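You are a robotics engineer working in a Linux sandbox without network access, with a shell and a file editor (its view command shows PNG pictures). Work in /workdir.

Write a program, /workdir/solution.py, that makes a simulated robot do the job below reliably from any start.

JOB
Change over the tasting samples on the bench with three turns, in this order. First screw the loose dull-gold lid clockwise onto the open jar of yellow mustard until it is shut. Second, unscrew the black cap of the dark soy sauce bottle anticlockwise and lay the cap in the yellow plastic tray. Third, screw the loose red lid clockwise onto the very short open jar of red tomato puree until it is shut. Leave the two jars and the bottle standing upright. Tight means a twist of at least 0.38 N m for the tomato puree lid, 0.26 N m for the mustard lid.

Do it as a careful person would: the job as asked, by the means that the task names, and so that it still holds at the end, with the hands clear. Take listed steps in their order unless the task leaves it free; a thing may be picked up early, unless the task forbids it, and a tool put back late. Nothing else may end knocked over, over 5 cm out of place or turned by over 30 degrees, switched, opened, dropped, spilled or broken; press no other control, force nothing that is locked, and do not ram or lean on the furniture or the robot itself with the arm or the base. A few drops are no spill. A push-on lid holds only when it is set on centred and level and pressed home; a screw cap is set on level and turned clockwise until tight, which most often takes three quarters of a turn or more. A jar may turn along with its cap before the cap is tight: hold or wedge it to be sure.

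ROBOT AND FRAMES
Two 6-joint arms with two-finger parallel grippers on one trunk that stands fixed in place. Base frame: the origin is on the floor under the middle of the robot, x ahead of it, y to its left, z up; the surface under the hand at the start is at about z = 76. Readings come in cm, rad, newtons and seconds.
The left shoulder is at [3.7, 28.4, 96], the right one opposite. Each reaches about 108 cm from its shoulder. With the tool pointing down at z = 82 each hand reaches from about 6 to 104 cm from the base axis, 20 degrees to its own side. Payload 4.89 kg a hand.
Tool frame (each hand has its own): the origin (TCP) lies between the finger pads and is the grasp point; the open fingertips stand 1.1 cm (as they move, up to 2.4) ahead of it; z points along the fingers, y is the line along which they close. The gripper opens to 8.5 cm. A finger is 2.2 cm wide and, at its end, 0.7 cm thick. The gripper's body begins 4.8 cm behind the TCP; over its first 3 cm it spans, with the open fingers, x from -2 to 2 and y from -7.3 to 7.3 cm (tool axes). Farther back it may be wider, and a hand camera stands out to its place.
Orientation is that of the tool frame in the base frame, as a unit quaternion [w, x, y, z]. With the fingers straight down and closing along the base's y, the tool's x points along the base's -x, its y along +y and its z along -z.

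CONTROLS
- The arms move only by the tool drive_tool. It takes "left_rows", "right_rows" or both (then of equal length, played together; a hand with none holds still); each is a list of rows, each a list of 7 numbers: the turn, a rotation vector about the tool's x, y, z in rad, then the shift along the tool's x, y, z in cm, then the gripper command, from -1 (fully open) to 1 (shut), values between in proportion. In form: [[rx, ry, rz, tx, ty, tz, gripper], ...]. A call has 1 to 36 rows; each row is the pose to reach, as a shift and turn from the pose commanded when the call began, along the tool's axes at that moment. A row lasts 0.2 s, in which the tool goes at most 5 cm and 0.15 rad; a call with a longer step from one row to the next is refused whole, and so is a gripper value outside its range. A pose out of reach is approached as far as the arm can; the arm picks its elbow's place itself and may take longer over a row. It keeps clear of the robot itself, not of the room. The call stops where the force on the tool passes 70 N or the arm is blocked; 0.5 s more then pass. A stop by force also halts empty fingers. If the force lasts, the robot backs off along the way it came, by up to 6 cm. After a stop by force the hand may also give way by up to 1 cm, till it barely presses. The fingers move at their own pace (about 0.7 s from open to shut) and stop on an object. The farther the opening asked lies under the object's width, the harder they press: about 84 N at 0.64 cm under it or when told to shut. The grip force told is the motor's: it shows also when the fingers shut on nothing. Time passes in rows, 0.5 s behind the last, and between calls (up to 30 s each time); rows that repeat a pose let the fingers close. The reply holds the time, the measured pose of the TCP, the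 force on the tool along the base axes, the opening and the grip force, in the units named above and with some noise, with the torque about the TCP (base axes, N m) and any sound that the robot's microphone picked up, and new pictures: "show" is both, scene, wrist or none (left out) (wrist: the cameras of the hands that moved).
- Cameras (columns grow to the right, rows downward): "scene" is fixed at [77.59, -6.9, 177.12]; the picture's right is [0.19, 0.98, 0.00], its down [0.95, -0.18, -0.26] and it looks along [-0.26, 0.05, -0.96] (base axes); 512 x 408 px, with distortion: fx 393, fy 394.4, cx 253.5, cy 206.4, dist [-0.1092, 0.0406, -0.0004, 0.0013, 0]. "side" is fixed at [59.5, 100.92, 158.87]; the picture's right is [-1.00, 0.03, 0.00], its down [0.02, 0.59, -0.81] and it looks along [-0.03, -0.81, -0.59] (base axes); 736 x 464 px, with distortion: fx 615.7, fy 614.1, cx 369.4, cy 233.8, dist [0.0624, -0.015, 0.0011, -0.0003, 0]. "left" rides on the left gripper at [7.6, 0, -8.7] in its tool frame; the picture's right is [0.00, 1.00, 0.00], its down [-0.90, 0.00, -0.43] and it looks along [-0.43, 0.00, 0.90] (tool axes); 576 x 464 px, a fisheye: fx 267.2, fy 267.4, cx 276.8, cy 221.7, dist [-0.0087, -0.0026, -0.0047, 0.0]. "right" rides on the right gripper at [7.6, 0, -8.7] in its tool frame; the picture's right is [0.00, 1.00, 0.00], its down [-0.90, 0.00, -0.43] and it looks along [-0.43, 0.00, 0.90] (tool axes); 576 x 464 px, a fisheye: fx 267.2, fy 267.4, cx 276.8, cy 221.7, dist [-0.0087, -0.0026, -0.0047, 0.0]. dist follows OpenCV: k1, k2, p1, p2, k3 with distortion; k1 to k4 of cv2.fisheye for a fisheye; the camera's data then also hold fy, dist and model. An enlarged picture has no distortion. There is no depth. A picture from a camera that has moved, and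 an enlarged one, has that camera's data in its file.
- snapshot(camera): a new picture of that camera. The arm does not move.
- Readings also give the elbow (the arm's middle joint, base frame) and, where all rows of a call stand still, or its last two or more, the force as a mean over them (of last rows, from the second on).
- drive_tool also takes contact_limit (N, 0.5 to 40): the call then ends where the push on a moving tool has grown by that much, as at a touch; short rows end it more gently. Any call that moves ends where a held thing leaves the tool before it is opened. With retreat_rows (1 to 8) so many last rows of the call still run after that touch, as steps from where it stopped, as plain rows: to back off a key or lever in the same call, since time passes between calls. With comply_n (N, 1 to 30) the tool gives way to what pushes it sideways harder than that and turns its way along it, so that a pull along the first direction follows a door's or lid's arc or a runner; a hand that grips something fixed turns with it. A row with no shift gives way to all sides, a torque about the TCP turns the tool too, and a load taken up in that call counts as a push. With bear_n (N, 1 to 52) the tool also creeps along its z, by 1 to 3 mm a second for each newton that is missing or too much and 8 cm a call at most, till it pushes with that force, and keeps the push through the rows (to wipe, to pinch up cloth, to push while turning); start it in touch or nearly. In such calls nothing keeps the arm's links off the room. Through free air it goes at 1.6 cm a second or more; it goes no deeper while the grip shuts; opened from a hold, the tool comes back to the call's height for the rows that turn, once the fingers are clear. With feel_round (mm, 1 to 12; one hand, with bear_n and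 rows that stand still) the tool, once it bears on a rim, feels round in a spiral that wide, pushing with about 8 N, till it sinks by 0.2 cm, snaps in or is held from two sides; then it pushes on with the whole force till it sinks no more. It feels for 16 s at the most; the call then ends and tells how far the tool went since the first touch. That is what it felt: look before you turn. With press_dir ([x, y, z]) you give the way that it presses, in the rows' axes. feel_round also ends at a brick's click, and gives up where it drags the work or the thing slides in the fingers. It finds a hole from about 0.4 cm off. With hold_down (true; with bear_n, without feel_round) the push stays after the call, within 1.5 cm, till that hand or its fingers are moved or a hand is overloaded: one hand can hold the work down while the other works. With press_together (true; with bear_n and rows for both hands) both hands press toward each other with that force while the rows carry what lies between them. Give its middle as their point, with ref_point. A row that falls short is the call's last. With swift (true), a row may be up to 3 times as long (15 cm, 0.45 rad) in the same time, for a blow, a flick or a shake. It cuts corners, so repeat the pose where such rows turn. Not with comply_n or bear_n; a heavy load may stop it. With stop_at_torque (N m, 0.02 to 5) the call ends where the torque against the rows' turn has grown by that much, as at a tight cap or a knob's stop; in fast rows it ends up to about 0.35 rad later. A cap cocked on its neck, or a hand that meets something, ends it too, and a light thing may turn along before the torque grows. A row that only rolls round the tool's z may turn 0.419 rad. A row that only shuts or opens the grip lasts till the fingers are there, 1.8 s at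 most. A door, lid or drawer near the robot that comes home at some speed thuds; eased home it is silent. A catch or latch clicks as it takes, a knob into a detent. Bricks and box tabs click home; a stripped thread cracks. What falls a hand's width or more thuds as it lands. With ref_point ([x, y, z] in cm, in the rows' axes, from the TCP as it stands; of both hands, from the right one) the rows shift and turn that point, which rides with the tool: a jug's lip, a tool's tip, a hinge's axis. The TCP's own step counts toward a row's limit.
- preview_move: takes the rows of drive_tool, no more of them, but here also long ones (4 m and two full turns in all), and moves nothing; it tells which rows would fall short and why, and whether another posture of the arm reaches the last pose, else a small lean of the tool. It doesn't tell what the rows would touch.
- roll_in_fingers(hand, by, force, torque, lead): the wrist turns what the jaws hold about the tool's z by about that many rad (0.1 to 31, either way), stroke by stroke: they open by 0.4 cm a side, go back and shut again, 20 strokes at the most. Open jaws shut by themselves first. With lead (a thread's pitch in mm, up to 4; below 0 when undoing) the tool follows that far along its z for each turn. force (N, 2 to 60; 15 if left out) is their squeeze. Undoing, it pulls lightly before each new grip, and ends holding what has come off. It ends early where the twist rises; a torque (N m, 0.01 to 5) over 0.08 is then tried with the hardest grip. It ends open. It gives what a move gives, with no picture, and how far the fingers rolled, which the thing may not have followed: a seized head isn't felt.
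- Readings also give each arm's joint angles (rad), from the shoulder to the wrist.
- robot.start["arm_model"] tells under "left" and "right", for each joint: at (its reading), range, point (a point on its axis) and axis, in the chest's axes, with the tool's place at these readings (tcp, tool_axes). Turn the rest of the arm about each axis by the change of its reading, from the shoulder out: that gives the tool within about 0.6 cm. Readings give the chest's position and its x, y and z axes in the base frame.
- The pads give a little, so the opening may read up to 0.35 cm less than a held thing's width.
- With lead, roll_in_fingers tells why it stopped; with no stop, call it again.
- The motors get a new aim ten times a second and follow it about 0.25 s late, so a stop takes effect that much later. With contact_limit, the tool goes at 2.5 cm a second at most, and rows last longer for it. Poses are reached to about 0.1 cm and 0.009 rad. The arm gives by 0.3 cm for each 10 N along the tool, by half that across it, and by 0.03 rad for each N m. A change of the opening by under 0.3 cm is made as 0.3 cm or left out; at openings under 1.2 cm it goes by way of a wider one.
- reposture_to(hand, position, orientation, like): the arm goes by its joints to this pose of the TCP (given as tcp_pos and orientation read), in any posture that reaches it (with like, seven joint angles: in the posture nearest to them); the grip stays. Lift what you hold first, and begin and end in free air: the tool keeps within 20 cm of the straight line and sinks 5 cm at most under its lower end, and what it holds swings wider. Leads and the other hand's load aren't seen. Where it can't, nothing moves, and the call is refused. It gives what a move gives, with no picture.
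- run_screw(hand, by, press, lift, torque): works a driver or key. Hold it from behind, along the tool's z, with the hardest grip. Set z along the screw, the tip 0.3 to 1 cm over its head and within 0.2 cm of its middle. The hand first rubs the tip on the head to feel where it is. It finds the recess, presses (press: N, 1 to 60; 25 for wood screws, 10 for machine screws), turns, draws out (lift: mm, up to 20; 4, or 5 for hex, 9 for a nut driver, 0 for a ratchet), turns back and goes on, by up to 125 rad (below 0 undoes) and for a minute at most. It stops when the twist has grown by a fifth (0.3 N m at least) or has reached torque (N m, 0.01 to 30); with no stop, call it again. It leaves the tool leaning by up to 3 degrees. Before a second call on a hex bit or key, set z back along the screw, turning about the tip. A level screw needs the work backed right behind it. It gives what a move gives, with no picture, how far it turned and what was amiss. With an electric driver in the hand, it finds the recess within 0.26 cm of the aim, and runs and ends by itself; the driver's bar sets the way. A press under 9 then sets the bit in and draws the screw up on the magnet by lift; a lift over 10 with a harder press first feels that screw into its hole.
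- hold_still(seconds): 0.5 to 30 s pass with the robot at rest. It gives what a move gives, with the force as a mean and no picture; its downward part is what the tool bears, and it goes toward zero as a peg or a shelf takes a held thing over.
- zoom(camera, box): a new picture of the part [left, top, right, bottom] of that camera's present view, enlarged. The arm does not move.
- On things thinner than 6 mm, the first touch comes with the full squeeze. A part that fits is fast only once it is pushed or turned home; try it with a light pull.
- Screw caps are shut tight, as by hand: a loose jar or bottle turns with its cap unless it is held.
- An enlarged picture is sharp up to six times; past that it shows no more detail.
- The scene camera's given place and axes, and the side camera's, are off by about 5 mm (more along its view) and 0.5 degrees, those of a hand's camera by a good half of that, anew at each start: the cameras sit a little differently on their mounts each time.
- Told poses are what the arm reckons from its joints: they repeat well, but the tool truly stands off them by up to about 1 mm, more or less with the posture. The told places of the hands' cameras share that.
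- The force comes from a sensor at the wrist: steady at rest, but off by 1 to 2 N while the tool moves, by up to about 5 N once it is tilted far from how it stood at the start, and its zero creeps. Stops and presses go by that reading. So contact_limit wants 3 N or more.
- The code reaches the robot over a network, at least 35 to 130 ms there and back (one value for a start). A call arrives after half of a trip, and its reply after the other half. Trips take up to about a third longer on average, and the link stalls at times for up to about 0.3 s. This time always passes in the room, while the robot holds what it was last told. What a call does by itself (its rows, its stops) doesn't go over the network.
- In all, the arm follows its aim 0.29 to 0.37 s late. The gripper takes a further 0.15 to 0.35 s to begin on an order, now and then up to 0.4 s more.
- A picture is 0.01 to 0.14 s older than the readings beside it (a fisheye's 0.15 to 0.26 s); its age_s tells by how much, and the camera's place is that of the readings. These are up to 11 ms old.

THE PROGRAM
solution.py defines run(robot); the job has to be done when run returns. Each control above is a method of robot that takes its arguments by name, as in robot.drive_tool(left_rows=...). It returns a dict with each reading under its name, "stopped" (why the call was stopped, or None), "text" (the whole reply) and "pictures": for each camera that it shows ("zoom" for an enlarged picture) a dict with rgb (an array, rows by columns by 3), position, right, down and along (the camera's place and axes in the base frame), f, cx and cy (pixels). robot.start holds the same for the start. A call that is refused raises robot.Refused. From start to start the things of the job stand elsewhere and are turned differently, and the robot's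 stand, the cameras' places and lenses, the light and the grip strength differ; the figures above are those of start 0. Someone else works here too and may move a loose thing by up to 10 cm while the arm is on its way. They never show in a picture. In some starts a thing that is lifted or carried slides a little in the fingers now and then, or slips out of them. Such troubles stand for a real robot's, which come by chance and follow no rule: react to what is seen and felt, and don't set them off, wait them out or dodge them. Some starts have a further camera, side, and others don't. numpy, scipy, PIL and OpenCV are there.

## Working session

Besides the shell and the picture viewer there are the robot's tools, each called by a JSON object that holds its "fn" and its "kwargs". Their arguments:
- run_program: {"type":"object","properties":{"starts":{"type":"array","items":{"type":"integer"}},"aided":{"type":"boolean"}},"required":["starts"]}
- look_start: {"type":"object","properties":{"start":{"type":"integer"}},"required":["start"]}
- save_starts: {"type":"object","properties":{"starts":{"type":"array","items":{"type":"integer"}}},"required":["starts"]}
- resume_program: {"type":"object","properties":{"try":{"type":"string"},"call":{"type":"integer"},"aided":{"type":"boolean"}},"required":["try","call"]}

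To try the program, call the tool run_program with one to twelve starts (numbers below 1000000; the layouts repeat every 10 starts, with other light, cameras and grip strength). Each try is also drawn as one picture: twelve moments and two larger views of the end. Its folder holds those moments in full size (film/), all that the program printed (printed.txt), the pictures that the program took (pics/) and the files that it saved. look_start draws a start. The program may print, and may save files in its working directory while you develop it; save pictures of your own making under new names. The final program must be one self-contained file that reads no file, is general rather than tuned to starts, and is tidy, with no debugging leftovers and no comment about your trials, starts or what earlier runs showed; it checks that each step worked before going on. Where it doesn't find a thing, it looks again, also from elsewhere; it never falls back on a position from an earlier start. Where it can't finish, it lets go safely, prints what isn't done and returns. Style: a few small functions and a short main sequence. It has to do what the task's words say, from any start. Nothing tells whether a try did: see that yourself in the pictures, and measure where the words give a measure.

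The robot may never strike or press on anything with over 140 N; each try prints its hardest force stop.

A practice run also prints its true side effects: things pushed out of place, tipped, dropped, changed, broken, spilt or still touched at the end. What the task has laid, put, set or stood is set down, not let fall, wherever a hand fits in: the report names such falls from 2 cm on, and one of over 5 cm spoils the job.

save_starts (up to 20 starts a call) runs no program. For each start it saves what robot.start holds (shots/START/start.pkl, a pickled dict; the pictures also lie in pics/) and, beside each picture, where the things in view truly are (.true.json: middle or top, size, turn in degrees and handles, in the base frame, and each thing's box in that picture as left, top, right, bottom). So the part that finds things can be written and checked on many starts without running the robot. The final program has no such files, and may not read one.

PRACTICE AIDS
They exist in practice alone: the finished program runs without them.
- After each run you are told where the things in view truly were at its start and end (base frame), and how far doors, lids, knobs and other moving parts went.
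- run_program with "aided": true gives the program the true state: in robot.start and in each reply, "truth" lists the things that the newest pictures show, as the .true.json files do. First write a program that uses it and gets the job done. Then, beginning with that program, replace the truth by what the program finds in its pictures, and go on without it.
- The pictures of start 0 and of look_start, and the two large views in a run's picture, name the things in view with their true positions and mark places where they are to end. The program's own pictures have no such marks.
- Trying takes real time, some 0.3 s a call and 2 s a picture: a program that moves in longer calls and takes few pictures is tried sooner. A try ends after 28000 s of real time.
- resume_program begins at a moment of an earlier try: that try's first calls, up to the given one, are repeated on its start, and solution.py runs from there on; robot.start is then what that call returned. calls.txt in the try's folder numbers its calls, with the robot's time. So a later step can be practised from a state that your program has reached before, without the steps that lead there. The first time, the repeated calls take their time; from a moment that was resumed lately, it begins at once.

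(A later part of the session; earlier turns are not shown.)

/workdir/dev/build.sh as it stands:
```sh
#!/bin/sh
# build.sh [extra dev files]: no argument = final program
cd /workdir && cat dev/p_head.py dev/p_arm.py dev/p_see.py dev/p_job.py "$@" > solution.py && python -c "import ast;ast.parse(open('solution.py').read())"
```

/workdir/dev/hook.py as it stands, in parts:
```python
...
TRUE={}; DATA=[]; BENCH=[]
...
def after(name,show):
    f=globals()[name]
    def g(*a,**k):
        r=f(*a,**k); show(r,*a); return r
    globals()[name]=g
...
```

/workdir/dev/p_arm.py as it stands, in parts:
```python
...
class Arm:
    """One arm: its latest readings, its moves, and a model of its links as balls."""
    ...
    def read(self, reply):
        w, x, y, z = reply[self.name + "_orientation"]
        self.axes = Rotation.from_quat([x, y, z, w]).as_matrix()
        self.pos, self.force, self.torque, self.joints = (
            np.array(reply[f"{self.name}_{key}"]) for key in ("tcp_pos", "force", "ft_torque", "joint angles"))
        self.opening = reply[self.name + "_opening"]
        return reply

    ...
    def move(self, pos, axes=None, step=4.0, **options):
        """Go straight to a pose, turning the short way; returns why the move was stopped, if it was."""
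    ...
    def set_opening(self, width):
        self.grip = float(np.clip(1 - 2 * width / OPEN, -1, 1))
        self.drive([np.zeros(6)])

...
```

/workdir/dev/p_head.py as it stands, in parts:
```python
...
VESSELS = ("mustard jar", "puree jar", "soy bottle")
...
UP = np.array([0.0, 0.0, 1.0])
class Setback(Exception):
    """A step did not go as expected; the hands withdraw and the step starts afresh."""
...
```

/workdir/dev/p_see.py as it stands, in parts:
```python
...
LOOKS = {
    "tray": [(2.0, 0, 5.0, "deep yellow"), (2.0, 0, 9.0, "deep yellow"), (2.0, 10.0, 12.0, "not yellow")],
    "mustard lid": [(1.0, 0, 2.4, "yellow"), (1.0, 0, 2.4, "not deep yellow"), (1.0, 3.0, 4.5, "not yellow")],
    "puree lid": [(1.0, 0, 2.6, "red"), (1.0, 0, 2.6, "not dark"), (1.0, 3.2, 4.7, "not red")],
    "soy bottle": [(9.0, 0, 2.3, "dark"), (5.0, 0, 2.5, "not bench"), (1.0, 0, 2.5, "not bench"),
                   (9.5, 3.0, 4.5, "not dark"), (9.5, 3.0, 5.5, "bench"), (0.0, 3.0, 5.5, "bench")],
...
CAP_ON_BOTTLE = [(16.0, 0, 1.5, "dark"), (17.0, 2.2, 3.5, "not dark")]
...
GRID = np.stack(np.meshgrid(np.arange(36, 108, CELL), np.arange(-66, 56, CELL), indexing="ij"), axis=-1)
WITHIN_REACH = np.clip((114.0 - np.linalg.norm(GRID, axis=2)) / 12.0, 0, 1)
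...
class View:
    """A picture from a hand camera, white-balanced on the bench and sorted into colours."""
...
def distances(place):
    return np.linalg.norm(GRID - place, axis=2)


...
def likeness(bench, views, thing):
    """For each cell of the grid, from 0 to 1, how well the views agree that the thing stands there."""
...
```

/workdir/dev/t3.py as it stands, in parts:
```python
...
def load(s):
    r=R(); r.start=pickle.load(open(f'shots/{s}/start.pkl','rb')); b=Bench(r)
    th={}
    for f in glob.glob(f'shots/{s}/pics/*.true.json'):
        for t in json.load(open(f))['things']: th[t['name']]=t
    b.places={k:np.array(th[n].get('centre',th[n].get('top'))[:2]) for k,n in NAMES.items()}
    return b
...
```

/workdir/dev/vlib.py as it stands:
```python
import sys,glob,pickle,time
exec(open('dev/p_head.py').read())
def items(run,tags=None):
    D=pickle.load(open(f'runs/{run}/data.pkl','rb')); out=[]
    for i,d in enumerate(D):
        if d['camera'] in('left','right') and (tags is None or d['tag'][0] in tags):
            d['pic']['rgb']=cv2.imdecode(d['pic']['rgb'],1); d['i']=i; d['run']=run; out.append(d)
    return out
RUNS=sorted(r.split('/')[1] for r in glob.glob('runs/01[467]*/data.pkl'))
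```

{"fn": "run_program", "kwargs": {"starts": [210,211,212,213,214,215,216,217,218,219,220,221]}}

```text
start 210: the program ran to its end; ended at 571 s after 319 calls; force stops 0; side effects: none; picture: runs/024_start210/film.png
truly, at the start (base frame, cm): mustard jar middle [66.8, -0.7, 80.1], turned -38.0 degrees; soy sauce bottle middle [49.0, -5.1, 84.4], turned 89.0 degrees; tester tray top [81.4, 20.0, 76.4], turned -123.0 degrees; tomato puree jar middle [64.5, -13.2, 78.7], turned -15.0 degrees; soy sauce cap middle [49.0, -5.1, 91.8], turned 89.0 degrees; mustard lid middle [55.0, 25.0, 76.6], turned -90.0 degrees; tomato puree lid middle [55.0, -29.0, 76.6], turned -90.0 degrees; tray for opened packs middle [81.4, 20.0, 77.7], turned -123.0 degrees; stock card middle [77.0, -1.0, 76.0], turned -87.0 degrees
truly, at the end (base frame, cm): mustard jar middle [66.8, -0.7, 80.1], turned -38.0 degrees; soy sauce bottle middle [49.0, -4.9, 84.4], turned 90.0 degrees; tester tray top [81.4, 20.0, 76.4], turned -123.0 degrees; tomato puree jar middle [64.5, -13.2, 78.7], turned -16.0 degrees
truly, parts that move: clear key slides from 0 (shut) to 3 (open) mm: -0 at the start, -0 to -0 on the way, -0 at the end; power switch slides from 0 (shut) to 10 (open) mm: 10 at the start, 10 to 10 on the way, 10 at the end; print key slides from 0 (shut) to 3 (open) mm: -0 at the start, -0 to -0 on the way, -0 at the end; check scale tare button slides from 0 (shut) to 2 (open) mm: -0 at the start, -0 to -0 on the way, -0 at the end; left stock cupboard door turns from 0 (shut) to 108 (open) degrees: 0 at the start, 0 to 0 on the way, 0 at the end; label printer hood turns from 0 (shut) to 100 (open) degrees: -0 at the start, -0 to -0 on the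 way, -0 at the end; relish carton front flap turns from 0 (shut) to 150 (open) degrees: -0 at the start, -0 to -0 on the way, -0 at the end
The mustard lid is shut with 0.42 N m, after a turn of 4.6 rad.
The puree lid is shut with 0.65 N m, after a turn of 4.6 rad.

start 211: the program ran to its end; ended at 523 s after 308 calls; force stops 0; side effects: none; picture: runs/024_start211/film.png
truly, at the start (base frame, cm): mustard jar middle [49.5, 10.1, 80.1], turned -136.0 degrees; soy sauce bottle middle [61.5, 14.0, 84.4], turned -64.0 degrees; tester tray top [75.9, 23.7, 76.4], turned 140.0 degrees; tomato puree jar middle [57.4, -15.0, 78.7], turned 15.0 degrees; soy sauce cap middle [61.5, 14.0, 91.8], turned -64.0 degrees; mustard lid middle [55.0, 25.0, 76.6], turned -90.0 degrees; tomato puree lid middle [55.0, -29.0, 76.6], turned -90.0 degrees; tray for opened packs middle [75.9, 23.7, 77.7], turned 140.0 degrees; tasting dish middle [77.0, -20.0, 77.5], turned -90.0 degrees; tasting dish middle [77.0, -30.0, 77.5], turned -90.0 degrees; stock card middle [77.0, -1.0, 76.0], turned -87.0 degrees
truly, at the end (base frame, cm): mustard jar middle [49.5, 10.2, 80.1], turned -135.0 degrees; soy sauce bottle middle [61.4, 14.0, 84.4], turned -64.0 degrees; tester tray top [75.9, 23.7, 76.4], turned 140.0 degrees; tomato puree jar middle [57.4, -15.0, 78.7], turned 15.0 degrees
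truly, parts that move: power switch slides from 0 (shut) to 10 (open) mm: 10 at the start, 10 to 10 on the way, 10 at the end; print key slides from 0 (shut) to 3 (open) mm: -0 at the start, -0 to -0 on the way, -0 at the end; top drawer slides from 0 (shut) to 645 (open) mm: 0 at the start, 0 to 0 on the way, 0 at the end; left stock cupboard door turns from 0 (shut) to 108 (open) degrees: 0 at the start, 0 to 0 on the way, 0 at the end; clear key slides from 0 (shut) to 3 (open) mm: -0 at the start, -0 to -0 on the way, -0 at the end; label printer hood turns from 0 (shut) to 100 (open) degrees: -0 at the start, -0 to -0 on the way, -0 at the end; check scale tare button slides from 0 (shut) to 2 (open) mm: -0 at the start, -0 to -0 on the way, -0 at the end; relish carton front flap turns from 0 (shut) to 150 (open) degrees: -0 at the start, -0 to -0 on the way, -0 at the end
The mustard lid is shut with 0.42 N m, after a turn of 4.6 rad.
The puree lid is shut with 0.58 N m, after a turn of 4.6 rad.

start 212: the program ran to its end; ended at 561 s after 320 calls; force stops 0; side effects: none; picture: runs/024_start212/film.png
truly, at the start (base frame, cm): mustard jar middle [70.1, 22.3, 80.1], turned -28.0 degrees; soy sauce bottle middle [69.9, -6.0, 84.4], turned 142.0 degrees; tester tray top [85.2, 28.4, 76.4], turned -137.0 degrees; tomato puree jar middle [59.7, -21.0, 78.7], turned -154.0 degrees; soy sauce cap middle [69.9, -6.0, 91.8], turned 142.0 degrees; tomato puree lid middle [60.0, -29.0, 76.6], turned -90.0 degrees; mustard lid middle [60.0, 25.0, 76.6], turned -90.0 degrees; tasting dish middle [82.0, -20.0, 77.5], turned -90.0 degrees; tasting dish middle [82.0, -30.0, 77.5], turned -90.0 degrees; tray for opened packs middle [85.2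, 28.4, 77.7], turned -137.0 degrees; sponge middle [82.0, -42.0, 77.6]; stock card middle [82.0, -1.0, 76.0], turned -87.0 degrees; mint dip lid middle [83.7, 54.2, 85.8], turned -58.0 degrees
truly, at the end (base frame, cm): mustard jar middle [70.1, 22.2, 80.1], turned -29.0 degrees; soy sauce bottle middle [70.0, -6.0, 84.4], turned 142.0 degrees; tester tray top [85.2, 28.4, 76.4], turned -137.0 degrees; tomato puree jar middle [59.6, -21.1, 78.7], turned -156.0 degrees
truly, parts that move: power switch slides from 0 (shut) to 10 (open) mm: 10 at the start, 10 to 10 on the way, 10 at the end; print key slides from 0 (shut) to 3 (open) mm: -0 at the start, -0 to -0 on the way, -0 at the end; clear key slides from 0 (shut) to 3 (open) mm: -0 at the start, -0 to -0 on the way, -0 at the end; check scale tare button slides from 0 (shut) to 2 (open) mm: -0 at the start, -0 to -0 on the way, -0 at the end
The mustard lid is shut with 0.45 N m, after a turn of 4.6 rad.
The puree lid is shut with 0.61 N m, after a turn of 4.6 rad.

start 213: the program ran to its end; ended at 638 s after 370 calls; force stops 0; side effects: none; picture: runs/024_start213/film.png
truly, at the start (base frame, cm): mustard jar middle [64.8, 38.7, 80.1], turned 114.0 degrees; soy sauce bottle middle [55.0, 1.4, 84.4], turned 125.0 degrees; tester tray top [89.0, 22.8, 76.4], turned -177.0 degrees; tomato puree jar middle [55.6, -19.9, 78.7], turned -29.0 degrees; soy sauce cap middle [55.0, 1.4, 91.8], turned 125.0 degrees; mustard lid middle [60.0, 25.0, 76.6], turned -90.0 degrees; tomato puree lid middle [60.0, -29.0, 76.6], turned -90.0 degrees; tasting dish middle [82.0, -20.0, 77.5], turned -90.0 degrees
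truly, at the end (base frame, cm): mustard jar middle [64.8, 38.5, 80.1], turned 111.0 degrees; soy sauce bottle middle [54.9, 1.7, 84.4], turned 126.0 degrees; tester tray top [89.0, 22.8, 76.4], turned -177.0 degrees; tomato puree jar middle [55.6, -20.0, 78.7], turned -28.0 degrees; mustard lid middle [64.8, 38.5, 84.0], turned 5.0 degrees; tomato puree lid middle [55.6, -20.0, 81.2], turned -35.0 degrees
truly, parts that move: power switch slides from 0 (shut) to 10 (open) mm: 10 at the start, 10 to 10 on the way, 10 at the end; print key slides from 0 (shut) to 3 (open) mm: -0 at the start, -0 to -0 on the way, -0 at the end; clear key slides from 0 (shut) to 3 (open) mm: -0 at the start, -0 to -0 on the way, -0 at the end; left stock cupboard door turns from 0 (shut) to 108 (open) degrees: 0 at the start, 0 to 0 on the way, 0 at the end; label printer hood turns from 0 (shut) to 100 (open) degrees: -0 at the start, -0 to -0 on the way, -0 at the end
The mustard lid is shut with 0.44 N m, after a turn of 4.6 rad.
Setback: the soy bottle has been moved
The puree lid is shut with 0.60 N m, after a turn of 4.8 rad.

start 214: the program ran to its end; ended at 565 s after 320 calls; force stops 0; side effects: none; picture: runs/024_start214/film.png
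truly, at the start (base frame, cm): mustard jar middle [61.3, 32.0, 80.1], turned -25.0 degrees; soy sauce bottle middle [69.2, 0.4, 84.4], turned 38.0 degrees; tester tray top [82.7, 13.7, 76.4], turned 157.0 degrees; tomato puree jar middle [55.0, -19.5, 78.7], turned 85.0 degrees; mint dip lid middle [83.7, 49.2, 85.8], turned -58.0 degrees; red chilli sauce cap middle [93.5, 49.5, 95.2], turned -84.0 degrees; soy sauce cap middle [69.2, 0.4, 91.8], turned 38.0 degrees; burger dip lid middle [83.5, 58.5, 85.8], turned -91.0 degrees; mint dip jar middle [83.7, 49.2, 81.4], turned -58.0 degrees; tomato puree lid middle [60.0, -34.0, 76.6], turned -90.0 degrees; green chilli sauce cap middle [94.0, 59.0, 95.2], turned -72.0 degrees; mustard lid middle [60.0, 20.0, 76.6], turned -90.0 degrees; red chilli sauce bottle middle [93.5, 49.5, 86.1], turned -84.0 degrees; burger dip jar middle [83.5, 58.5, 81.4], turned -91.0 degrees; mint dip lid middle [83.5, 67.8, 85.8], turned -119.0 degrees; green chilli sauce bottle middle [94.0, 59.0, 86.1], turned -72.0 degrees
truly, at the end (base frame, cm): mustard jar middle [61.3, 32.0, 80.1], turned -24.0 degrees; soy sauce bottle middle [69.2, 0.5, 84.4], turned 39.0 degrees; tester tray top [82.7, 13.7, 76.4], turned 157.0 degrees; tomato puree jar middle [55.1, -19.4, 78.7], turned 84.0 degrees; mustard lid middle [61.3, 32.0, 84.0], turned 9.0 degrees
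truly, parts that move: power switch slides from 0 (shut) to 10 (open) mm: 10 at the start, 10 to 10 on the way, 10 at the end; print key slides from 0 (shut) to 3 (open) mm: -0 at the start, -0 to -0 on the way, -0 at the end; clear key slides from 0 (shut) to 3 (open) mm: -0 at the start, -0 to -0 on the way, -0 at the end; second drawer slides from 0 (shut) to 645 (open) mm: 0 at the start, 0 to 0 on the way, 0 at the end; left stock cupboard door turns from 0 (shut) to 108 (open) degrees: 0 at the start, 0 to 0 on the way, 0 at the end; label printer hood turns from 0 (shut) to 100 (open) degrees: -0 at the start, -0 to -0 on the way, -0 at the end; right stock cupboard door turns from 0 (shut) to 108 (open) degrees: 0 at the start, 0 to 0 on the way, 0 at the end
The mustard lid is shut with 0.45 N m, after a turn of 4.6 rad.
The puree lid is shut with 0.61 N m, after a turn of 4.6 rad.

start 215: the program ran to its end; ended at 579 s after 342 calls; force stops 0; side effects: none; picture: runs/024_start215/film.png
truly, at the start (base frame, cm): mustard jar middle [71.7, 11.5, 80.1], turned -41.0 degrees; soy sauce bottle middle [62.3, 4.1, 84.4], turned 65.0 degrees; tester tray top [72.8, 32.8, 76.4], turned -80.0 degrees; tomato puree jar middle [54.2, -14.7, 78.7], turned -29.0 degrees; soy sauce cap middle [62.3, 4.1, 91.8], turned 65.0 degrees; tomato puree lid middle [55.0, -29.0, 76.6], turned -90.0 degrees; mustard lid middle [55.0, 25.0, 76.6], turned -90.0 degrees; tasting dish middle [77.0, -20.0, 77.5], turned -90.0 degrees; tasting dish middle [77.0, -30.0, 77.5], turned -90.0 degrees; tray for opened packs middle [72.8, 32.8, 77.7], turned -80.0 degrees; sponge middle [77.0, -42.0, 77.6]
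truly, at the end (base frame, cm): mustard jar middle [72.3, 14.6, 80.1], turned -40.0 degrees; soy sauce bottle middle [62.3, 4.2, 84.4], turned 65.0 degrees; tester tray top [72.8, 32.8, 76.4], turned -80.0 degrees; tomato puree jar middle [54.1, -14.6, 78.7], turned -28.0 degrees
truly, parts that move: clear key slides from 0 (shut) to 3 (open) mm: -0 at the start, -0 to -0 on the way, -0 at the end; power switch slides from 0 (shut) to 10 (open) mm: 10 at the start, 10 to 10 on the way, 10 at the end; print key slides from 0 (shut) to 3 (open) mm: -0 at the start, -0 to -0 on the way, -0 at the end; label printer hood turns from 0 (shut) to 100 (open) degrees: -0 at the start, -0 to -0 on the way, -0 at the end; relish carton front flap turns from 0 (shut) to 150 (open) degrees: -0 at the start, -0 to -0 on the way, -0 at the end; left stock cupboard door turns from 0 (shut) to 108 (open) degrees: 0 at the start, 0 to 0 on the way, 0 at the end
The mustard lid is shut with 0.46 N m, after a turn of 4.6 rad.
The puree lid is shut with 0.61 N m, after a turn of 4.6 rad.

start 216: the program ran to its end; ended at 604 s after 361 calls; force stops 0; side effects: none; picture: runs/024_start216/film.png
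truly, at the start (base frame, cm): mustard jar middle [52.9, -2.8, 80.1], turned 132.0 degrees; soy sauce bottle middle [64.8, 2.9, 84.4], turned 71.0 degrees; tester tray top [72.4, 27.1, 76.4], turned 75.0 degrees; tomato puree jar middle [64.4, -35.4, 78.7], turned 91.0 degrees; soy sauce cap middle [64.8, 2.9, 91.8], turned 71.0 degrees; mustard lid middle [55.0, 25.0, 76.6], turned -90.0 degrees; tray for opened packs middle [72.4, 27.1, 77.7], turned 75.0 degrees; tomato puree lid middle [55.0, -29.0, 76.6], turned -90.0 degrees
truly, at the end (base frame, cm): mustard jar middle [53.1, -2.7, 80.1], turned 132.0 degrees; soy sauce bottle middle [68.6, 3.0, 84.4], turned 70.0 degrees; tester tray top [72.4, 27.1, 76.4], turned 75.0 degrees; tomato puree jar middle [66.5, -19.5, 78.7], turned 93.0 degrees
truly, parts that move: top drawer slides from 0 (shut) to 645 (open) mm: 0 at the start, 0 to 0 on the way, 0 at the end; power switch slides from 0 (shut) to 10 (open) mm: 10 at the start, 10 to 10 on the way, 10 at the end; print key slides from 0 (shut) to 3 (open) mm: -0 at the start, -0 to -0 on the way, -0 at the end; clear key slides from 0 (shut) to 3 (open) mm: -0 at the start, -0 to -0 on the way, -0 at the end; second drawer slides from 0 (shut) to 645 (open) mm: 0 at the start, 0 to 0 on the way, 0 at the end; left stock cupboard door turns from 0 (shut) to 108 (open) degrees: 0 at the start, 0 to 0 on the way, 0 at the end; label printer hood turns from 0 (shut) to 100 (open) degrees: -0 at the start, -0 to -0 on the way, -0 at the end; check scale tare button slides from 0 (shut) to 2 (open) mm: -0 at the start, -0 to -0 on the way, -0 at the end
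The mustard lid is shut with 0.44 N m, after a turn of 4.6 rad.
The puree lid is shut with 0.58 N m, after a turn of 4.6 rad.

start 217: the program ran to its end; ended at 581 s after 315 calls; force stops 0; side effects: none; picture: runs/024_start217/film.png
truly, at the start (base frame, cm): mustard jar middle [88.1, 12.0, 80.1], turned 12.0 degrees; soy sauce bottle middle [57.9, 4.4, 84.4], turned -69.0 degrees; tester tray top [89.3, 28.8, 76.4], turned 54.0 degrees; tomato puree jar middle [59.1, -17.5, 78.7], turned -130.0 degrees; soy sauce cap middle [57.9, 4.4, 91.8], turned -69.0 degrees; mustard lid middle [65.0, 20.0, 76.6], turned -90.0 degrees; tomato puree lid middle [65.0, -34.0, 76.6], turned -90.0 degrees; mint dip lid middle [88.7, 49.2, 85.8], turned -58.0 degrees; mint dip jar middle [88.7, 49.2, 81.4], turned -58.0 degrees
truly, at the end (base frame, cm): mustard jar middle [88.2, 12.0, 80.1], turned 11.0 degrees; soy sauce bottle middle [57.9, 4.4, 84.4], turned -66.0 degrees; tester tray top [89.3, 28.8, 76.4], turned 54.0 degrees; tomato puree jar middle [59.1, -17.5, 78.7], turned -129.0 degrees
truly, parts that move: print key slides from 0 (shut) to 3 (open) mm: -0 at the start, -0 to -0 on the way, -0 at the end; power switch slides from 0 (shut) to 10 (open) mm: 10 at the start, 10 to 10 on the way, 10 at the end; clear key slides from 0 (shut) to 3 (open) mm: -0 at the start, -0 to -0 on the way, -0 at the end; label printer hood turns from 0 (shut) to 100 (open) degrees: -0 at the start, -0 to -0 on the way, -0 at the end; second drawer slides from 0 (shut) to 645 (open) mm: 0 at the start, 0 to 0 on the way, 0 at the end; left stock cupboard door turns from 0 (shut) to 108 (open) degrees: 0 at the start, 0 to 0 on the way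, 0 at the end; top drawer slides from 0 (shut) to 645 (open) mm: 0 at the start, 0 to 0 on the way, 0 at the end; right stock cupboard door turns from 0 (shut) to 108 (open) degrees: 0 at the start, 0 to 0 on the way, 0 at the end
The mustard lid is shut with 0.42 N m, after a turn of 4.6 rad.
The puree lid is shut with 0.65 N m, after a turn of 4.6 rad.

start 218: the program ran to its end; ended at 618 s after 345 calls; force stops 0; side effects: none; picture: runs/024_start218/film.png
truly, at the start (base frame, cm): mustard jar middle [83.0, 27.9, 80.1], turned -89.0 degrees; soy sauce bottle middle [60.8, -12.8, 84.4], turned 61.0 degrees; tester tray top [94.4, 28.0, 76.4], turned -171.0 degrees; tomato puree jar middle [59.2, -43.7, 78.7], turned 168.0 degrees; soy sauce cap middle [60.8, -12.8, 91.8], turned 61.0 degrees; mustard lid middle [65.0, 20.0, 76.6], turned -90.0 degrees; tomato puree lid middle [65.0, -34.0, 76.6], turned -90.0 degrees; mint dip lid middle [88.7, 49.2, 85.8], turned -58.0 degrees; tasting dish middle [87.0, -25.0, 77.5], turned -90.0 degrees; tray for opened packs middle [94.4, 28.0, 77.7], turned -171.0 degrees; tasting dish middle [87.0, -35.0, 77.5], turned -90.0 degrees
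truly, at the end (base frame, cm): mustard jar middle [78.7, 26.1, 80.1], turned -88.0 degrees; soy sauce bottle middle [60.7, -12.7, 84.4], turned 62.0 degrees; tester tray top [94.4, 28.0, 76.4], turned -171.0 degrees; tomato puree jar middle [59.2, -43.7, 78.7], turned 169.0 degrees; tomato puree lid middle [59.2, -43.7, 81.2], turned 25.0 degrees
truly, parts that move: power switch slides from 0 (shut) to 10 (open) mm: 10 at the start, 10 to 10 on the way, 10 at the end; print key slides from 0 (shut) to 3 (open) mm: -0 at the start, -0 to -0 on the way, -0 at the end; clear key slides from 0 (shut) to 3 (open) mm: -0 at the start, -0 to -0 on the way, -0 at the end; second drawer slides from 0 (shut) to 645 (open) mm: 0 at the start, 0 to 0 on the way, 0 at the end; left stock cupboard door turns from 0 (shut) to 108 (open) degrees: 0 at the start, 0 to 0 on the way, 0 at the end; right stock cupboard door turns from 0 (shut) to 108 (open) degrees: 0 at the start, 0 to 0 on the way, 0 at the end
The mustard lid is shut with 0.46 N m, after a turn of 4.6 rad.
The puree lid is shut with 0.67 N m, after a turn of 4.6 rad.

start 219: the program ran to its end; ended at 700 s after 382 calls; force stops 0; side effects: none; picture: runs/024_start219/film.png
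truly, at the start (base frame, cm): mustard jar middle [76.6, 4.2, 80.1], turned -133.0 degrees; soy sauce bottle middle [71.9, 14.7, 84.4], turned -171.0 degrees; tester tray top [83.5, 32.9, 76.4], turned 45.0 degrees; tomato puree jar middle [60.9, -45.3, 78.7], turned -110.0 degrees; soy sauce cap middle [71.9, 14.7, 91.8], turned -171.0 degrees; mustard lid middle [60.0, 20.0, 76.6], turned -90.0 degrees; tomato puree lid middle [60.0, -34.0, 76.6], turned -90.0 degrees; tasting dish middle [82.0, -35.0, 77.5], turned -90.0 degrees; tasting dish middle [82.0, -25.0, 77.5], turned -90.0 degrees
truly, at the end (base frame, cm): mustard jar middle [73.1, 1.4, 80.1], turned -134.0 degrees; soy sauce bottle middle [72.2, 14.6, 84.4], turned -173.0 degrees; tester tray top [83.5, 32.9, 76.4], turned 45.0 degrees; tomato puree jar middle [70.6, -27.7, 78.7], turned -110.0 degrees
truly, parts that move: clear key slides from 0 (shut) to 3 (open) mm: -0 at the start, -0 to -0 on the way, -0 at the end; power switch slides from 0 (shut) to 10 (open) mm: 10 at the start, 10 to 10 on the way, 10 at the end; print key slides from 0 (shut) to 3 (open) mm: -0 at the start, -0 to -0 on the way, -0 at the end; label printer hood turns from 0 (shut) to 100 (open) degrees: -0 at the start, -0 to -0 on the way, -0 at the end; check scale tare button slides from 0 (shut) to 2 (open) mm: -0 at the start, -0 to -0 on the way, -0 at the end; relish carton front flap turns from 0 (shut) to 150 (open) degrees: -0 at the start, -0 to -0 on the way, -0 at the end; relish carton left flap turns from 0 (shut) to 150 (open) degrees: -0 at the start, -0 to -0 on the way, -0 at the end
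The mustard lid is shut with 0.42 N m, after a turn of 4.6 rad.
The puree lid is shut with 0.64 N m, after a turn of 4.6 rad.

start 220: the program ran to its end; ended at 571 s after 317 calls; force stops 0; side effects: none; picture: runs/024_start220/film.png
truly, at the start (base frame, cm): mustard jar middle [66.8, -0.7, 80.1], turned -38.0 degrees; soy sauce bottle middle [49.0, -5.1, 84.4], turned 89.0 degrees; tester tray top [81.4, 20.0, 76.4], turned -123.0 degrees; tomato puree jar middle [64.5, -13.2, 78.7], turned -15.0 degrees; soy sauce cap middle [49.0, -5.1, 91.8], turned 89.0 degrees; tomato puree lid middle [55.0, -29.0, 76.6], turned -90.0 degrees; mustard lid middle [55.0, 25.0, 76.6], turned -90.0 degrees; tasting dish middle [77.0, -30.0, 77.5], turned -90.0 degrees; sponge middle [77.0, -42.0, 77.6]; tasting dish middle [77.0, -20.0, 77.5], turned -90.0 degrees; paper cup middle [89.0, -40.0, 81.6], turned -90.0 degrees; teaspoon middle [88.0, -27.0, 76.7], turned -78.0 degrees; relish carton front flap middle [102.2, -38.5, 90.9], turned to -0.0 degrees (shut 0.0, open 150.0); tray for opened packs middle [81.4, 20.0, 77.7], turned -123.0 degrees; relish carton left flap middle [106.2, -31.0, 90.4], turned to -0.0 degrees (shut 0.0, open 150.0)
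truly, at the end (base frame, cm): mustard jar middle [66.9, -0.6, 80.1], turned -37.0 degrees; soy sauce bottle middle [49.0, -4.9, 84.4], turned 90.0 degrees; tester tray top [81.4, 20.0, 76.4], turned -123.0 degrees; tomato puree jar middle [64.5, -13.3, 78.7], turned -17.0 degrees
truly, parts that move: relish carton front flap turns from 0 (shut) to 150 (open) degrees: -0 at the start, -0 to -0 on the way, -0 at the end; relish carton left flap turns from 0 (shut) to 150 (open) degrees: -0 at the start, -0 to -0 on the way, -0 at the end; clear key slides from 0 (shut) to 3 (open) mm: -0 at the start, -0 to -0 on the way, -0 at the end; power switch slides from 0 (shut) to 10 (open) mm: 10 at the start, 10 to 10 on the way, 10 at the end; print key slides from 0 (shut) to 3 (open) mm: -0 at the start, -0 to -0 on the way, -0 at the end; check scale tare button slides from 0 (shut) to 2 (open) mm: -0 at the start, -0 to -0 on the way, -0 at the end; left stock cupboard door turns from 0 (shut) to 108 (open) degrees: 0 at the start, 0 to 0 on the way, 0 at the end; label printer hood turns from 0 (shut) to 100 (open) degrees: -0 at the start, -0 to -0 on the way, -0 at the end
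The mustard lid is shut with 0.46 N m, after a turn of 4.6 rad.
The puree lid is shut with 0.58 N m, after a turn of 4.6 rad.

start 221: the program ran to its end; ended at 594 s after 332 calls; force stops 0; side effects: none; picture: runs/024_start221/film.png
truly, at the start (base frame, cm): mustard jar middle [49.5, 10.1, 80.1], turned -136.0 degrees; soy sauce bottle middle [61.5, 14.0, 84.4], turned -64.0 degrees; tester tray top [75.9, 23.7, 76.4], turned 140.0 degrees; tomato puree jar middle [57.4, -15.0, 78.7], turned 15.0 degrees; soy sauce cap middle [61.5, 14.0, 91.8], turned -64.0 degrees; tomato puree lid middle [55.0, -29.0, 76.6], turned -90.0 degrees; mint dip lid middle [78.7, 54.2, 85.8], turned -58.0 degrees; mustard lid middle [55.0, 25.0, 76.6], turned -90.0 degrees; tasting dish middle [77.0, -20.0, 77.5], turned -90.0 degrees; tasting dish middle [77.0, -30.0, 77.5], turned -90.0 degrees; red chilli sauce cap middle [88.5, 54.5, 95.2], turned -84.0 degrees; mint dip jar middle [78.7, 54.2, 81.4], turned -58.0 degrees; tray for opened packs middle [75.9, 23.7, 77.7], turned 140.0 degrees; burger dip lid middle [78.5, 63.5, 85.8], turned -91.0 degrees; sponge middle [77.0, -42.0, 77.6]; red chilli sauce bottle middle [88.5, 54.5, 86.1], turned -84.0 degrees
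truly, at the end (base frame, cm): mustard jar middle [49.5, 10.1, 80.1], turned -136.0 degrees; soy sauce bottle middle [61.7, 9.7, 84.4], turned -64.0 degrees; tester tray top [75.9, 23.7, 76.4], turned 140.0 degrees; tomato puree jar middle [57.4, -15.0, 78.7], turned 15.0 degrees
truly, parts that move: top drawer slides from 0 (shut) to 645 (open) mm: 0 at the start, 0 to 0 on the way, 0 at the end; power switch slides from 0 (shut) to 10 (open) mm: 10 at the start, 10 to 10 on the way, 10 at the end; print key slides from 0 (shut) to 3 (open) mm: -0 at the start, -0 to -0 on the way, -0 at the end; second drawer slides from 0 (shut) to 645 (open) mm: 0 at the start, 0 to 0 on the way, 0 at the end; left stock cupboard door turns from 0 (shut) to 108 (open) degrees: 0 at the start, 0 to 0 on the way, 0 at the end; clear key slides from 0 (shut) to 3 (open) mm: -0 at the start, -0 to -0 on the way, -0 at the end; label printer hood turns from 0 (shut) to 100 (open) degrees: -0 at the start, -0 to -0 on the way, -0 at the end; check scale tare button slides from 0 (shut) to 2 (open) mm: -0 at the start, -0 to -0 on the way, -0 at the end
The mustard lid is shut with 0.44 N m, after a turn of 4.6 rad.
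The puree lid is shut with 0.58 N m, after a turn of 4.6 rad.
```

```bash
cd /workdir && cat > dev/ends.py <<'EOF'
import sys,glob,cv2,numpy as np
fs=sorted(f for g in sys.argv[1:] for f in glob.glob(f'runs/{g}*/film.png')); ims=[]
for f in fs:
    i=cv2.imread(f)[600:,:640]; i=cv2.resize(i[:,70:570],(375,300),interpolation=cv2.INTER_AREA); cv2.putText(i,f.split('/')[1],(3,14),0,0.5,(0,255,255),1); ims.append(i)
while len(ims)%4: ims.append(np.zeros_like(ims[0]))
cv2.imwrite('dev/a.png',np.vstack([np.hstack(ims[k:k+4]) for k in range(0,len(ims),4)]))
EOF
python dev/ends.py 024; ls runs/024_start213/pics | grep png | tr '\n' ' '
```

```text
000_left.png 000_right.png 000_scene.png 000_side.png 006_left.png 009_left.png 013_left.png 018_right.png 021_right.png 025_right.png 030_left.png 035_left.png 038_left.png 042_left.png 067_right.png 071_right.png 157_left.png 160_left.png 163_left.png 168_right.png 171_right.png 175_right.png 179_left.png 187_right.png 191_right.png 200_left.png 203_left.png 206_left.png 210_right.png 214_right.png 217_right.png 222_left.png 276_left.png 279_left.png 282_left.png 287_right.png 290_right.png 293_right.png 297_left.png 300_left.png 304_left.png 323_right.png 326_right.png 401_left.png 404_left.png 407_left.png 411_right.png 414_right.png 417_right.png 
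```

View /workdir/dev/a.png

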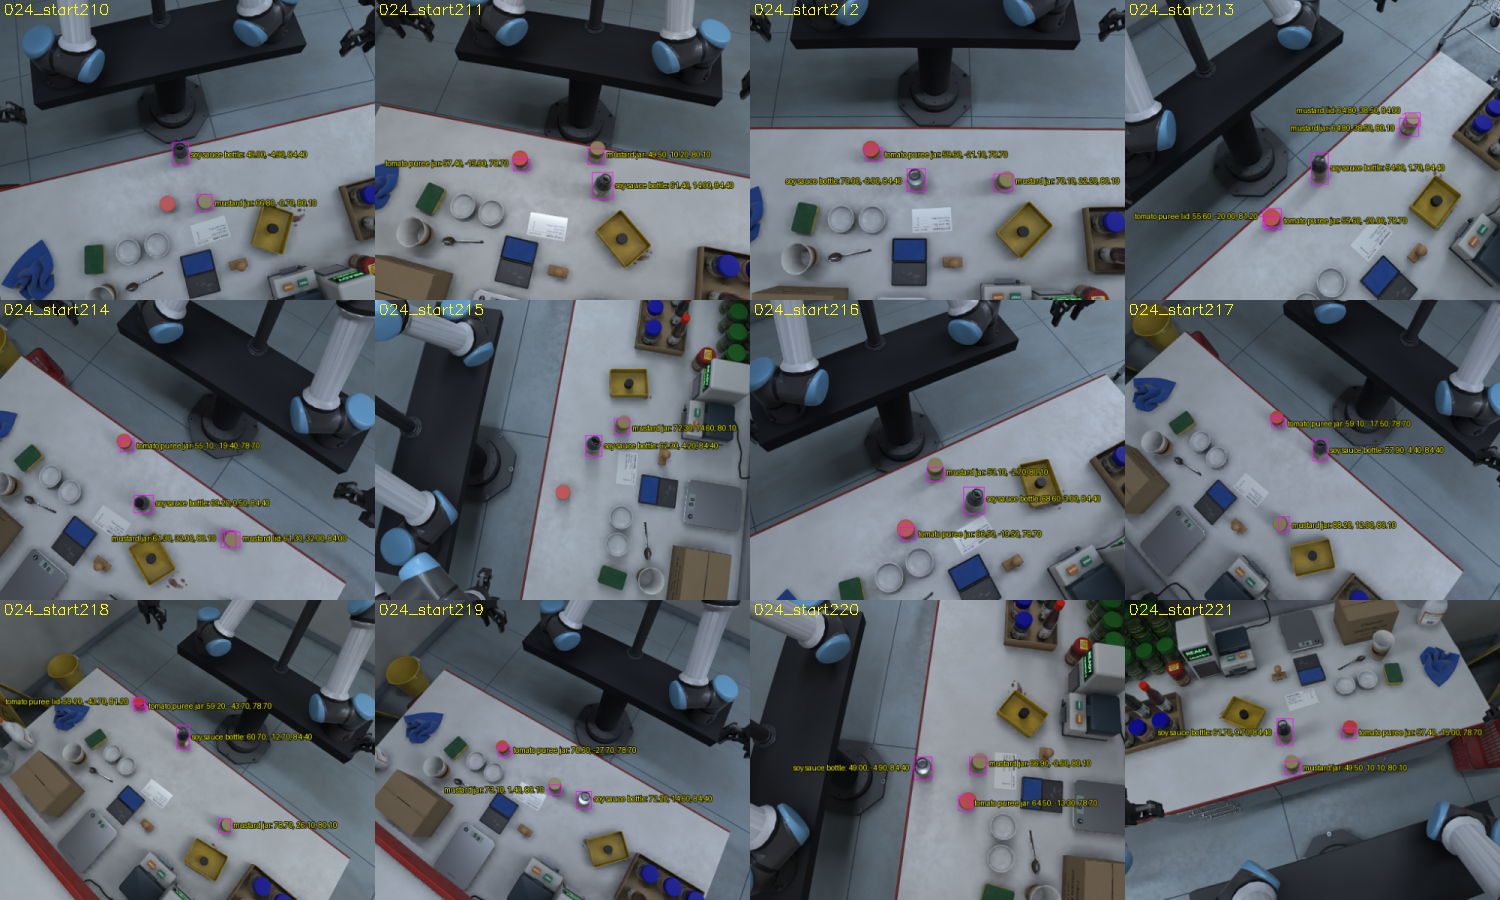

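```bash
cd /workdir && python - <<'EOF'
for run,a,b in (('022_start108',229,280),('024_start218',None,None)):
    L=[l.split() for l in open(f'runs/{run}/calls.txt')]
    R=[i for i,l in enumerate(L) if l[3]=='reposture_to']; a,b=R[2],R[3]
    print(run,[round(float(L[i][1])-float(L[i-1][1]),1) for i in range(a+1,b)])
EOF
cat > dev/faults3.py <<'EOF'

# ---- dev faults: the cap falls while it is being lifted off the neck
ONCE=[]
_drive=Arm.drive
def drive(self,rows,**o):
    rows=list(rows)
    if self.load=='soy cap' and not ONCE and o.get('contact_limit')==8:
        ONCE.append(1); h=0.5+(hash(round(float(BENCH[0].robot.start['left_tcp_pos'][2]),2))%4)*0.7
        self.move(self.pos+h*UP,step=0.5); print(' <<cap falls after %.1f>>'%h,end='')
        self.set_opening(6); self.set_opening(0); raise Setback('test drop')
    return _drive(self,rows,**o)
Arm.drive=drive
def _f(r,b):
    if 'mustard lid' in b.wanted: b.wanted.remove('mustard lid'); b.wanted.remove('puree lid')
    if ONCE: print(np.round(TRUE['soy cap'],1).tolist(),TRUE['soy cap_t'],end='')
after('survey',_f)
ROUNDS=6
EOF
dev/build.sh dev/hook.py dev/faults3.py
```

```text
022_start108 [1.5, 1.6, 1.1, 0.1, 1.7, 1.1, 0.1, 3.5, 2.2, 3.3, 3.4, 0.9, 0.8, 1.5, 4.8, 0.8, 1.5, 1.9, 2.0, 4.1, 1.7, 1.1, 3.0, 1.5, 4.1, 1.8, 1.2, 3.1, 1.5, 4.1, 1.7, 1.3, 3.1, 2.0, 4.1, 2.3, 2.2, 0.9, 4.5, 7.4, 1.5, 1.5, 0.8, 4.9, 1.7, 1.3, 1.7, 2.1, 1.6]
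024_start218 [1.5, 1.5, 1.2, 0.1, 1.8, 1.1, 0.1, 3.6, 2.4, 3.4, 3.3, 1.0, 0.9, 0.9, 2.2, 4.9, 0.9, 1.3, 2.0, 1.5, 4.2, 1.6, 1.1, 3.2, 1.5, 4.1, 1.9, 1.3, 3.1, 1.8, 4.1, 2.3, 2.4, 0.9, 4.6, 7.5, 1.3, 1.6, 0.9, 4.1, 1.6, 1.7, 2.1, 1.6]
```

{"fn": "run_program", "kwargs": {"starts": [72,74,77], "aided": true}}

```text
start 72: the program ran to its end; ended at 268 s after 170 calls; force stops 0; side effects: none; picture: runs/025_start72/film.png
truly, at the start (base frame, cm): mustard jar middle [70.1, 22.3, 80.1], turned -28.0 degrees; soy sauce bottle middle [69.9, -6.0, 84.4], turned 142.0 degrees; tester tray top [85.2, 28.4, 76.4], turned -137.0 degrees; tomato puree jar middle [59.7, -21.0, 78.7], turned -154.0 degrees; soy sauce cap middle [69.9, -6.0, 91.8], turned 142.0 degrees; tomato puree lid middle [60.0, -29.0, 76.6], turned -90.0 degrees; tasting dish middle [82.0, -20.0, 77.5], turned -90.0 degrees; tasting dish middle [82.0, -30.0, 77.5], turned -90.0 degrees; mustard lid middle [60.0, 25.0, 76.6], turned -90.0 degrees; sponge middle [82.0, -42.0, 77.6]; stock card middle [82.0, -1.0, 76.0], turned -87.0 degrees
truly, at the end (base frame, cm): mustard jar middle [70.1, 22.3, 80.1], turned -28.0 degrees; soy sauce bottle middle [70.0, -6.0, 84.4], turned 142.0 degrees; tester tray top [85.2, 28.4, 76.4], turned -137.0 degrees; tomato puree jar middle [59.7, -21.0, 78.7], turned -154.0 degrees
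truly, parts that move: clear key slides from 0 (shut) to 3 (open) mm: -0 at the start, -0 to -0 on the way, -0 at the end; left stock cupboard door turns from 0 (shut) to 108 (open) degrees: 0 at the start, 0 to 0 on the way, 0 at the end; check scale tare button slides from 0 (shut) to 2 (open) mm: -0 at the start, -0 to -0 on the way, -0 at the end

survey [0.7, 0.5, 0.2, 0.0, 0.4, 0.3]; pin soy bottle [0.0, -0.01]; top 0.15; <<cap falls after 2.6>>Setback: test drop

survey [0.7, 0.2, 0.5, 0.3, 33.4];[70.0, -6.0, 92.2] (0, 87.0)Setback: the soy cap cannot be looked at from above

survey [0.7, 0.2, 0.5, 0.3, 33.1];[70.0, -6.0, 92.2] (0, 87.0)Setback: the soy cap cannot be looked at from above

survey [0.7, 0.2, 0.5, 0.3, 33.4];[70.0, -6.0, 92.2] (0, 87.0)Setback: the soy cap cannot be looked at from above

survey [0.7, 0.2, 0.5, 0.3, 32.7];[70.0, -6.0, 92.2] (0, 87.0)Not done: the soy cap is not in the tray

start 74: the program ran to its end; ended at 350 s after 201 calls; force stops 0; side effects: none; picture: runs/025_start74/film.png
truly, at the start (base frame, cm): mustard jar middle [61.3, 32.0, 80.1], turned -25.0 degrees; soy sauce bottle middle [69.2, 0.4, 84.4], turned 38.0 degrees; tester tray top [82.7, 13.7, 76.4], turned 157.0 degrees; tomato puree jar middle [55.0, -19.5, 78.7], turned 85.0 degrees; soy sauce cap middle [69.2, 0.4, 91.8], turned 38.0 degrees; tomato puree lid middle [60.0, -34.0, 76.6], turned -90.0 degrees; mustard lid middle [60.0, 20.0, 76.6], turned -90.0 degrees; tasting dish middle [82.0, -25.0, 77.5], turned -90.0 degrees; tasting dish middle [82.0, -35.0, 77.5], turned -90.0 degrees; stock card middle [82.0, -6.0, 76.0], turned -87.0 degrees
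truly, at the end (base frame, cm): mustard jar middle [61.3, 32.0, 80.1], turned -25.0 degrees; soy sauce bottle middle [68.7, -0.3, 84.4], turned 55.0 degrees; tester tray top [82.7, 13.7, 76.4], turned 157.0 degrees; tomato puree jar middle [55.0, -19.5, 78.7], turned 85.0 degrees; tomato puree lid middle [60.0, -34.0, 76.6], turned -90.0 degrees
truly, parts that move: clear key slides from 0 (shut) to 3 (open) mm: -0 at the start, -0 to -0 on the way, -0 at the end; print key slides from 0 (shut) to 3 (open) mm: -0 at the start, -0 to -0 on the way, -0 at the end; power switch slides from 0 (shut) to 10 (open) mm: 10 at the start, 10 to 10 on the way, 10 at the end; label printer hood turns from 0 (shut) to 100 (open) degrees: -0 at the start, -0 to -0 on the way, -0 at the end

survey [1.0, 0.5, 0.5, 0.0, 0.4, 0.8]; pin soy bottle [-0.12, -0.01]; top 0.12; <<cap falls after 2.6>>Setback: test drop

survey [0.6, 0.0, 0.5, 0.4, 'soy cap UNSEEN'];[69.2, 0.5, 92.2] (0, 29.0) pin soy bottle [0.01, -0.07]; top 0.44;
survey [1.0, 0.5, 0.3, 0.4, 0.5];[83.2, 13.5, 77.7] (0, 115.0)

start 77: the program ran to its end; ended at 254 s after 164 calls; force stops 0; side effects: none; picture: runs/025_start77/film.png
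truly, at the start (base frame, cm): mustard jar middle [88.1, 12.0, 80.1], turned 12.0 degrees; soy sauce bottle middle [57.9, 4.4, 84.4], turned -69.0 degrees; tester tray top [89.3, 28.8, 76.4], turned 54.0 degrees; tomato puree jar middle [59.1, -17.5, 78.7], turned -130.0 degrees; soy sauce cap middle [57.9, 4.4, 91.8], turned -69.0 degrees; mustard lid middle [65.0, 20.0, 76.6], turned -90.0 degrees; tomato puree lid middle [65.0, -34.0, 76.6], turned -90.0 degrees
truly, at the end (base frame, cm): mustard jar middle [88.1, 12.0, 80.1], turned 12.0 degrees; soy sauce bottle middle [58.0, 4.4, 84.4], turned -68.0 degrees; tester tray top [89.3, 28.8, 76.4], turned 54.0 degrees; tomato puree jar middle [59.1, -17.5, 78.7], turned -130.0 degrees
truly, parts that move: left stock cupboard door turns from 0 (shut) to 108 (open) degrees: 0 at the start, 0 to 0 on the way, 0 at the end

survey [1.0, 0.7, 0.5, 0.5, 1.0, 0.4]; pin soy bottle [-0.14, -0.24]; top 0.12; <<cap falls after 1.2>>Setback: test drop

survey [1.2, 0.5, 1.0, 0.4, 43.2];[58.0, 4.4, 92.2] (0, -153.0)Setback: the soy cap cannot be looked at from above

survey [1.0, 0.5, 1.0, 0.4, 43.2];[58.0, 4.4, 92.2] (0, -153.0)Setback: the soy cap cannot be looked at from above

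survey [1.2, 0.5, 1.0, 0.4, 43.2];[58.0, 4.4, 92.2] (0, -153.0)Setback: the soy cap cannot be looked at from above

survey [1.2, 0.5, 1.0, 0.4, 43.2];[58.0, 4.4, 92.2] (0, -153.0)Not done: the soy cap is not in the tray
```

```bash
cd /workdir && cat > dev/v10.py <<'EOF'
exec(open('dev/vlib.py').read()); exec(open('dev/p_see.py').read())
import sys
class Bn: z=76.0
RUNS=sorted(r.split('/')[1] for g in sys.argv[1:] for r in glob.glob(f'runs/{g}*/data.pkl'))
def groups(run):
    D=items(run); G=[]; prev=None
    for d in D:
        if d['tag'][0]=='survey':
            p=d['arms']['left'][0]
            if d['camera']=='left' and abs(p[0]-60)<1 and abs(p[1]-38)<1: G.append([])
            G[-1].append(d)
    return G
LOOKS['top']=CAP_ON_BOTTLE[:1]
for run in RUNS:
    G=groups(run); b=Bn(); b.wanted=['soy cap']; first=[View(d['pic']) for d in G[0]]; base=cv2.dilate(likeness(b,first,'soy cap'),np.ones((5,5))); out=[]
    for g in G:
        T=g[-1]['true']; V=[View(d['pic']) for d in g]
        top=likeness(b,V[:6],'top')[distances(T['soy bottle'][:2])<0.8].max()
        if 'soy cap' not in g[0]['tag'][1]: out.append('on:%.2f'%top); continue
        for vs in ([V[:6],V] if len(V)>6 else [V]):
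            S=likeness(b,vs,'soy cap')*WITHIN_REACH-base; free=np.ones(S.shape,bool)
            for k in VESSELS: free&=distances(T[k][:2])>3.9
            c=np.unravel_index(np.argmax(S*free),S.shape); free&=distances(GRID[c])>4
            out.append('[%d top %.2f best %.2f %s next %.2f]'%(len(vs),top,S[c],GRID[c].round().astype(int).tolist(),(S*free).max()))
    print(run,*list(dict.fromkeys(out))[-4:])
EOF
python dev/v10.py 025 021 020 019; python - <<'EOF'
import pickle,numpy as np
D=pickle.load(open('/workdir/runs/025_start74/data.pkl','rb')); prev=None
for i,d in enumerate(D):
    t=(d['true']['soy bottle'].tolist(),d['true']['soy bottle_t']) if 'soy bottle' in d['true'] else None
    if t!=prev or d['tag'][0]=='again': print(i,d['tag'][0],t,d['arms'][d['camera']][0] if d['tag'][0]=='again' else '', d['arms'][d['camera']][1][:,2].round(2))
    prev=t
EOF
```

```text
019_start60 on:0.89 on:0.88 [6 top 0.15 best 0.89 [81, 19] next 0.27] [6 top 0.17 best 0.89 [81, 19] next 0.29]
019_start61 on:1.00 [6 top 0.18 best 0.89 [76, 24] next 0.27] [6 top 0.17 best 0.89 [76, 24] next 0.29]
019_start62 on:0.98 [6 top 0.05 best 0.80 [85, 28] next 0.33] [6 top 0.04 best 0.81 [86, 28] next 0.29]
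019_start63 on:0.91 [6 top 0.42 best 0.84 [88, 22] next 0.26] [6 top 0.42 best 0.84 [88, 22] next 0.28]
020_start64 [6 top 0.13 best 0.91 [70, 13] next 0.24] [6 top 0.23 best 0.68 [83, 13] next 0.25] [6 top 0.24 best 0.71 [83, 13] next 0.35] [6 top 0.23 best 0.71 [83, 13] next 0.29]
020_start65 [6 top 0.37 best 0.89 [58, 32] next 0.27] [6 top 0.37 best 0.89 [72, 32] next 0.27] [6 top 0.37 best 0.89 [72, 32] next 0.34] [6 top 0.37 best 0.88 [72, 32] next 0.28]
021_start66 [6 top 0.16 best 0.73 [72, 26] next 0.26] [12 top 0.16 best 0.72 [72, 26] next 0.24] [6 top 0.17 best 0.74 [72, 26] next 0.27] [12 top 0.17 best 0.72 [72, 26] next 0.24]
021_start67 on:1.00
021_start70 [6 top 0.13 best 0.69 [55, -2] next 0.32] [6 top 0.13 best 0.68 [55, -2] next 0.31] [6 top 0.10 best 0.69 [55, -2] next 0.31] [6 top 0.10 best 0.68 [55, -2] next 0.32]
021_start73 [6 top 0.45 best 0.91 [58, 14] next 0.40] [6 top 0.44 best 0.83 [90, 22] next 0.26] [6 top 0.44 best 0.79 [90, 22] next 0.42] [6 top 0.44 best 0.83 [90, 22] next 0.28]
025_start72 [6 top 0.98 best 0.36 [99, 10] next 0.29] [6 top 0.98 best 0.38 [99, 10] next 0.29] [6 top 0.98 best 0.35 [99, 10] next 0.29] [6 top 0.98 best 0.39 [98, 10] next 0.29]
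025_start74 on:0.99 [6 top 0.99 best 0.30 [96, 9] next 0.29] [12 top 0.99 best 0.27 [95, 31] next 0.26] [6 top 0.23 best 0.68 [83, 13] next 0.24]
025_start77 on:0.96 [6 top 0.96 best 0.48 [100, 14] next 0.43] [6 top 0.96 best 0.49 [100, 14] next 0.42] [6 top 0.96 best 0.48 [100, 14] next 0.42]
0 survey ([69.2, 0.4, 84.4], (0, 38.0))  [ 0.24  0.   -0.97]
10 again ([69.2, 0.4, 84.4], (0, 38.0)) [62.68 -4.21 99.4 ] [ 0.74  0.54 -0.41]
11 again ([69.2, 0.4, 84.4], (0, 38.0)) [62.77 -4.24 85.41] [ 0.74  0.53 -0.41]
12 survey ([69.2, 0.5, 84.4], (0, 39.0))  [ 0.24  0.   -0.97]
25 again ([69.2, 0.5, 84.4], (0, 39.0)) [62.74 -4.25 99.41] [ 0.74  0.54 -0.41]
26 again ([69.2, 0.5, 84.4], (0, 39.0)) [62.83 -4.25 85.33] [ 0.74  0.54 -0.41]
27 survey ([68.7, -0.3, 84.4], (0, 55.0))  [ 0.24  0.01 -0.97]
```

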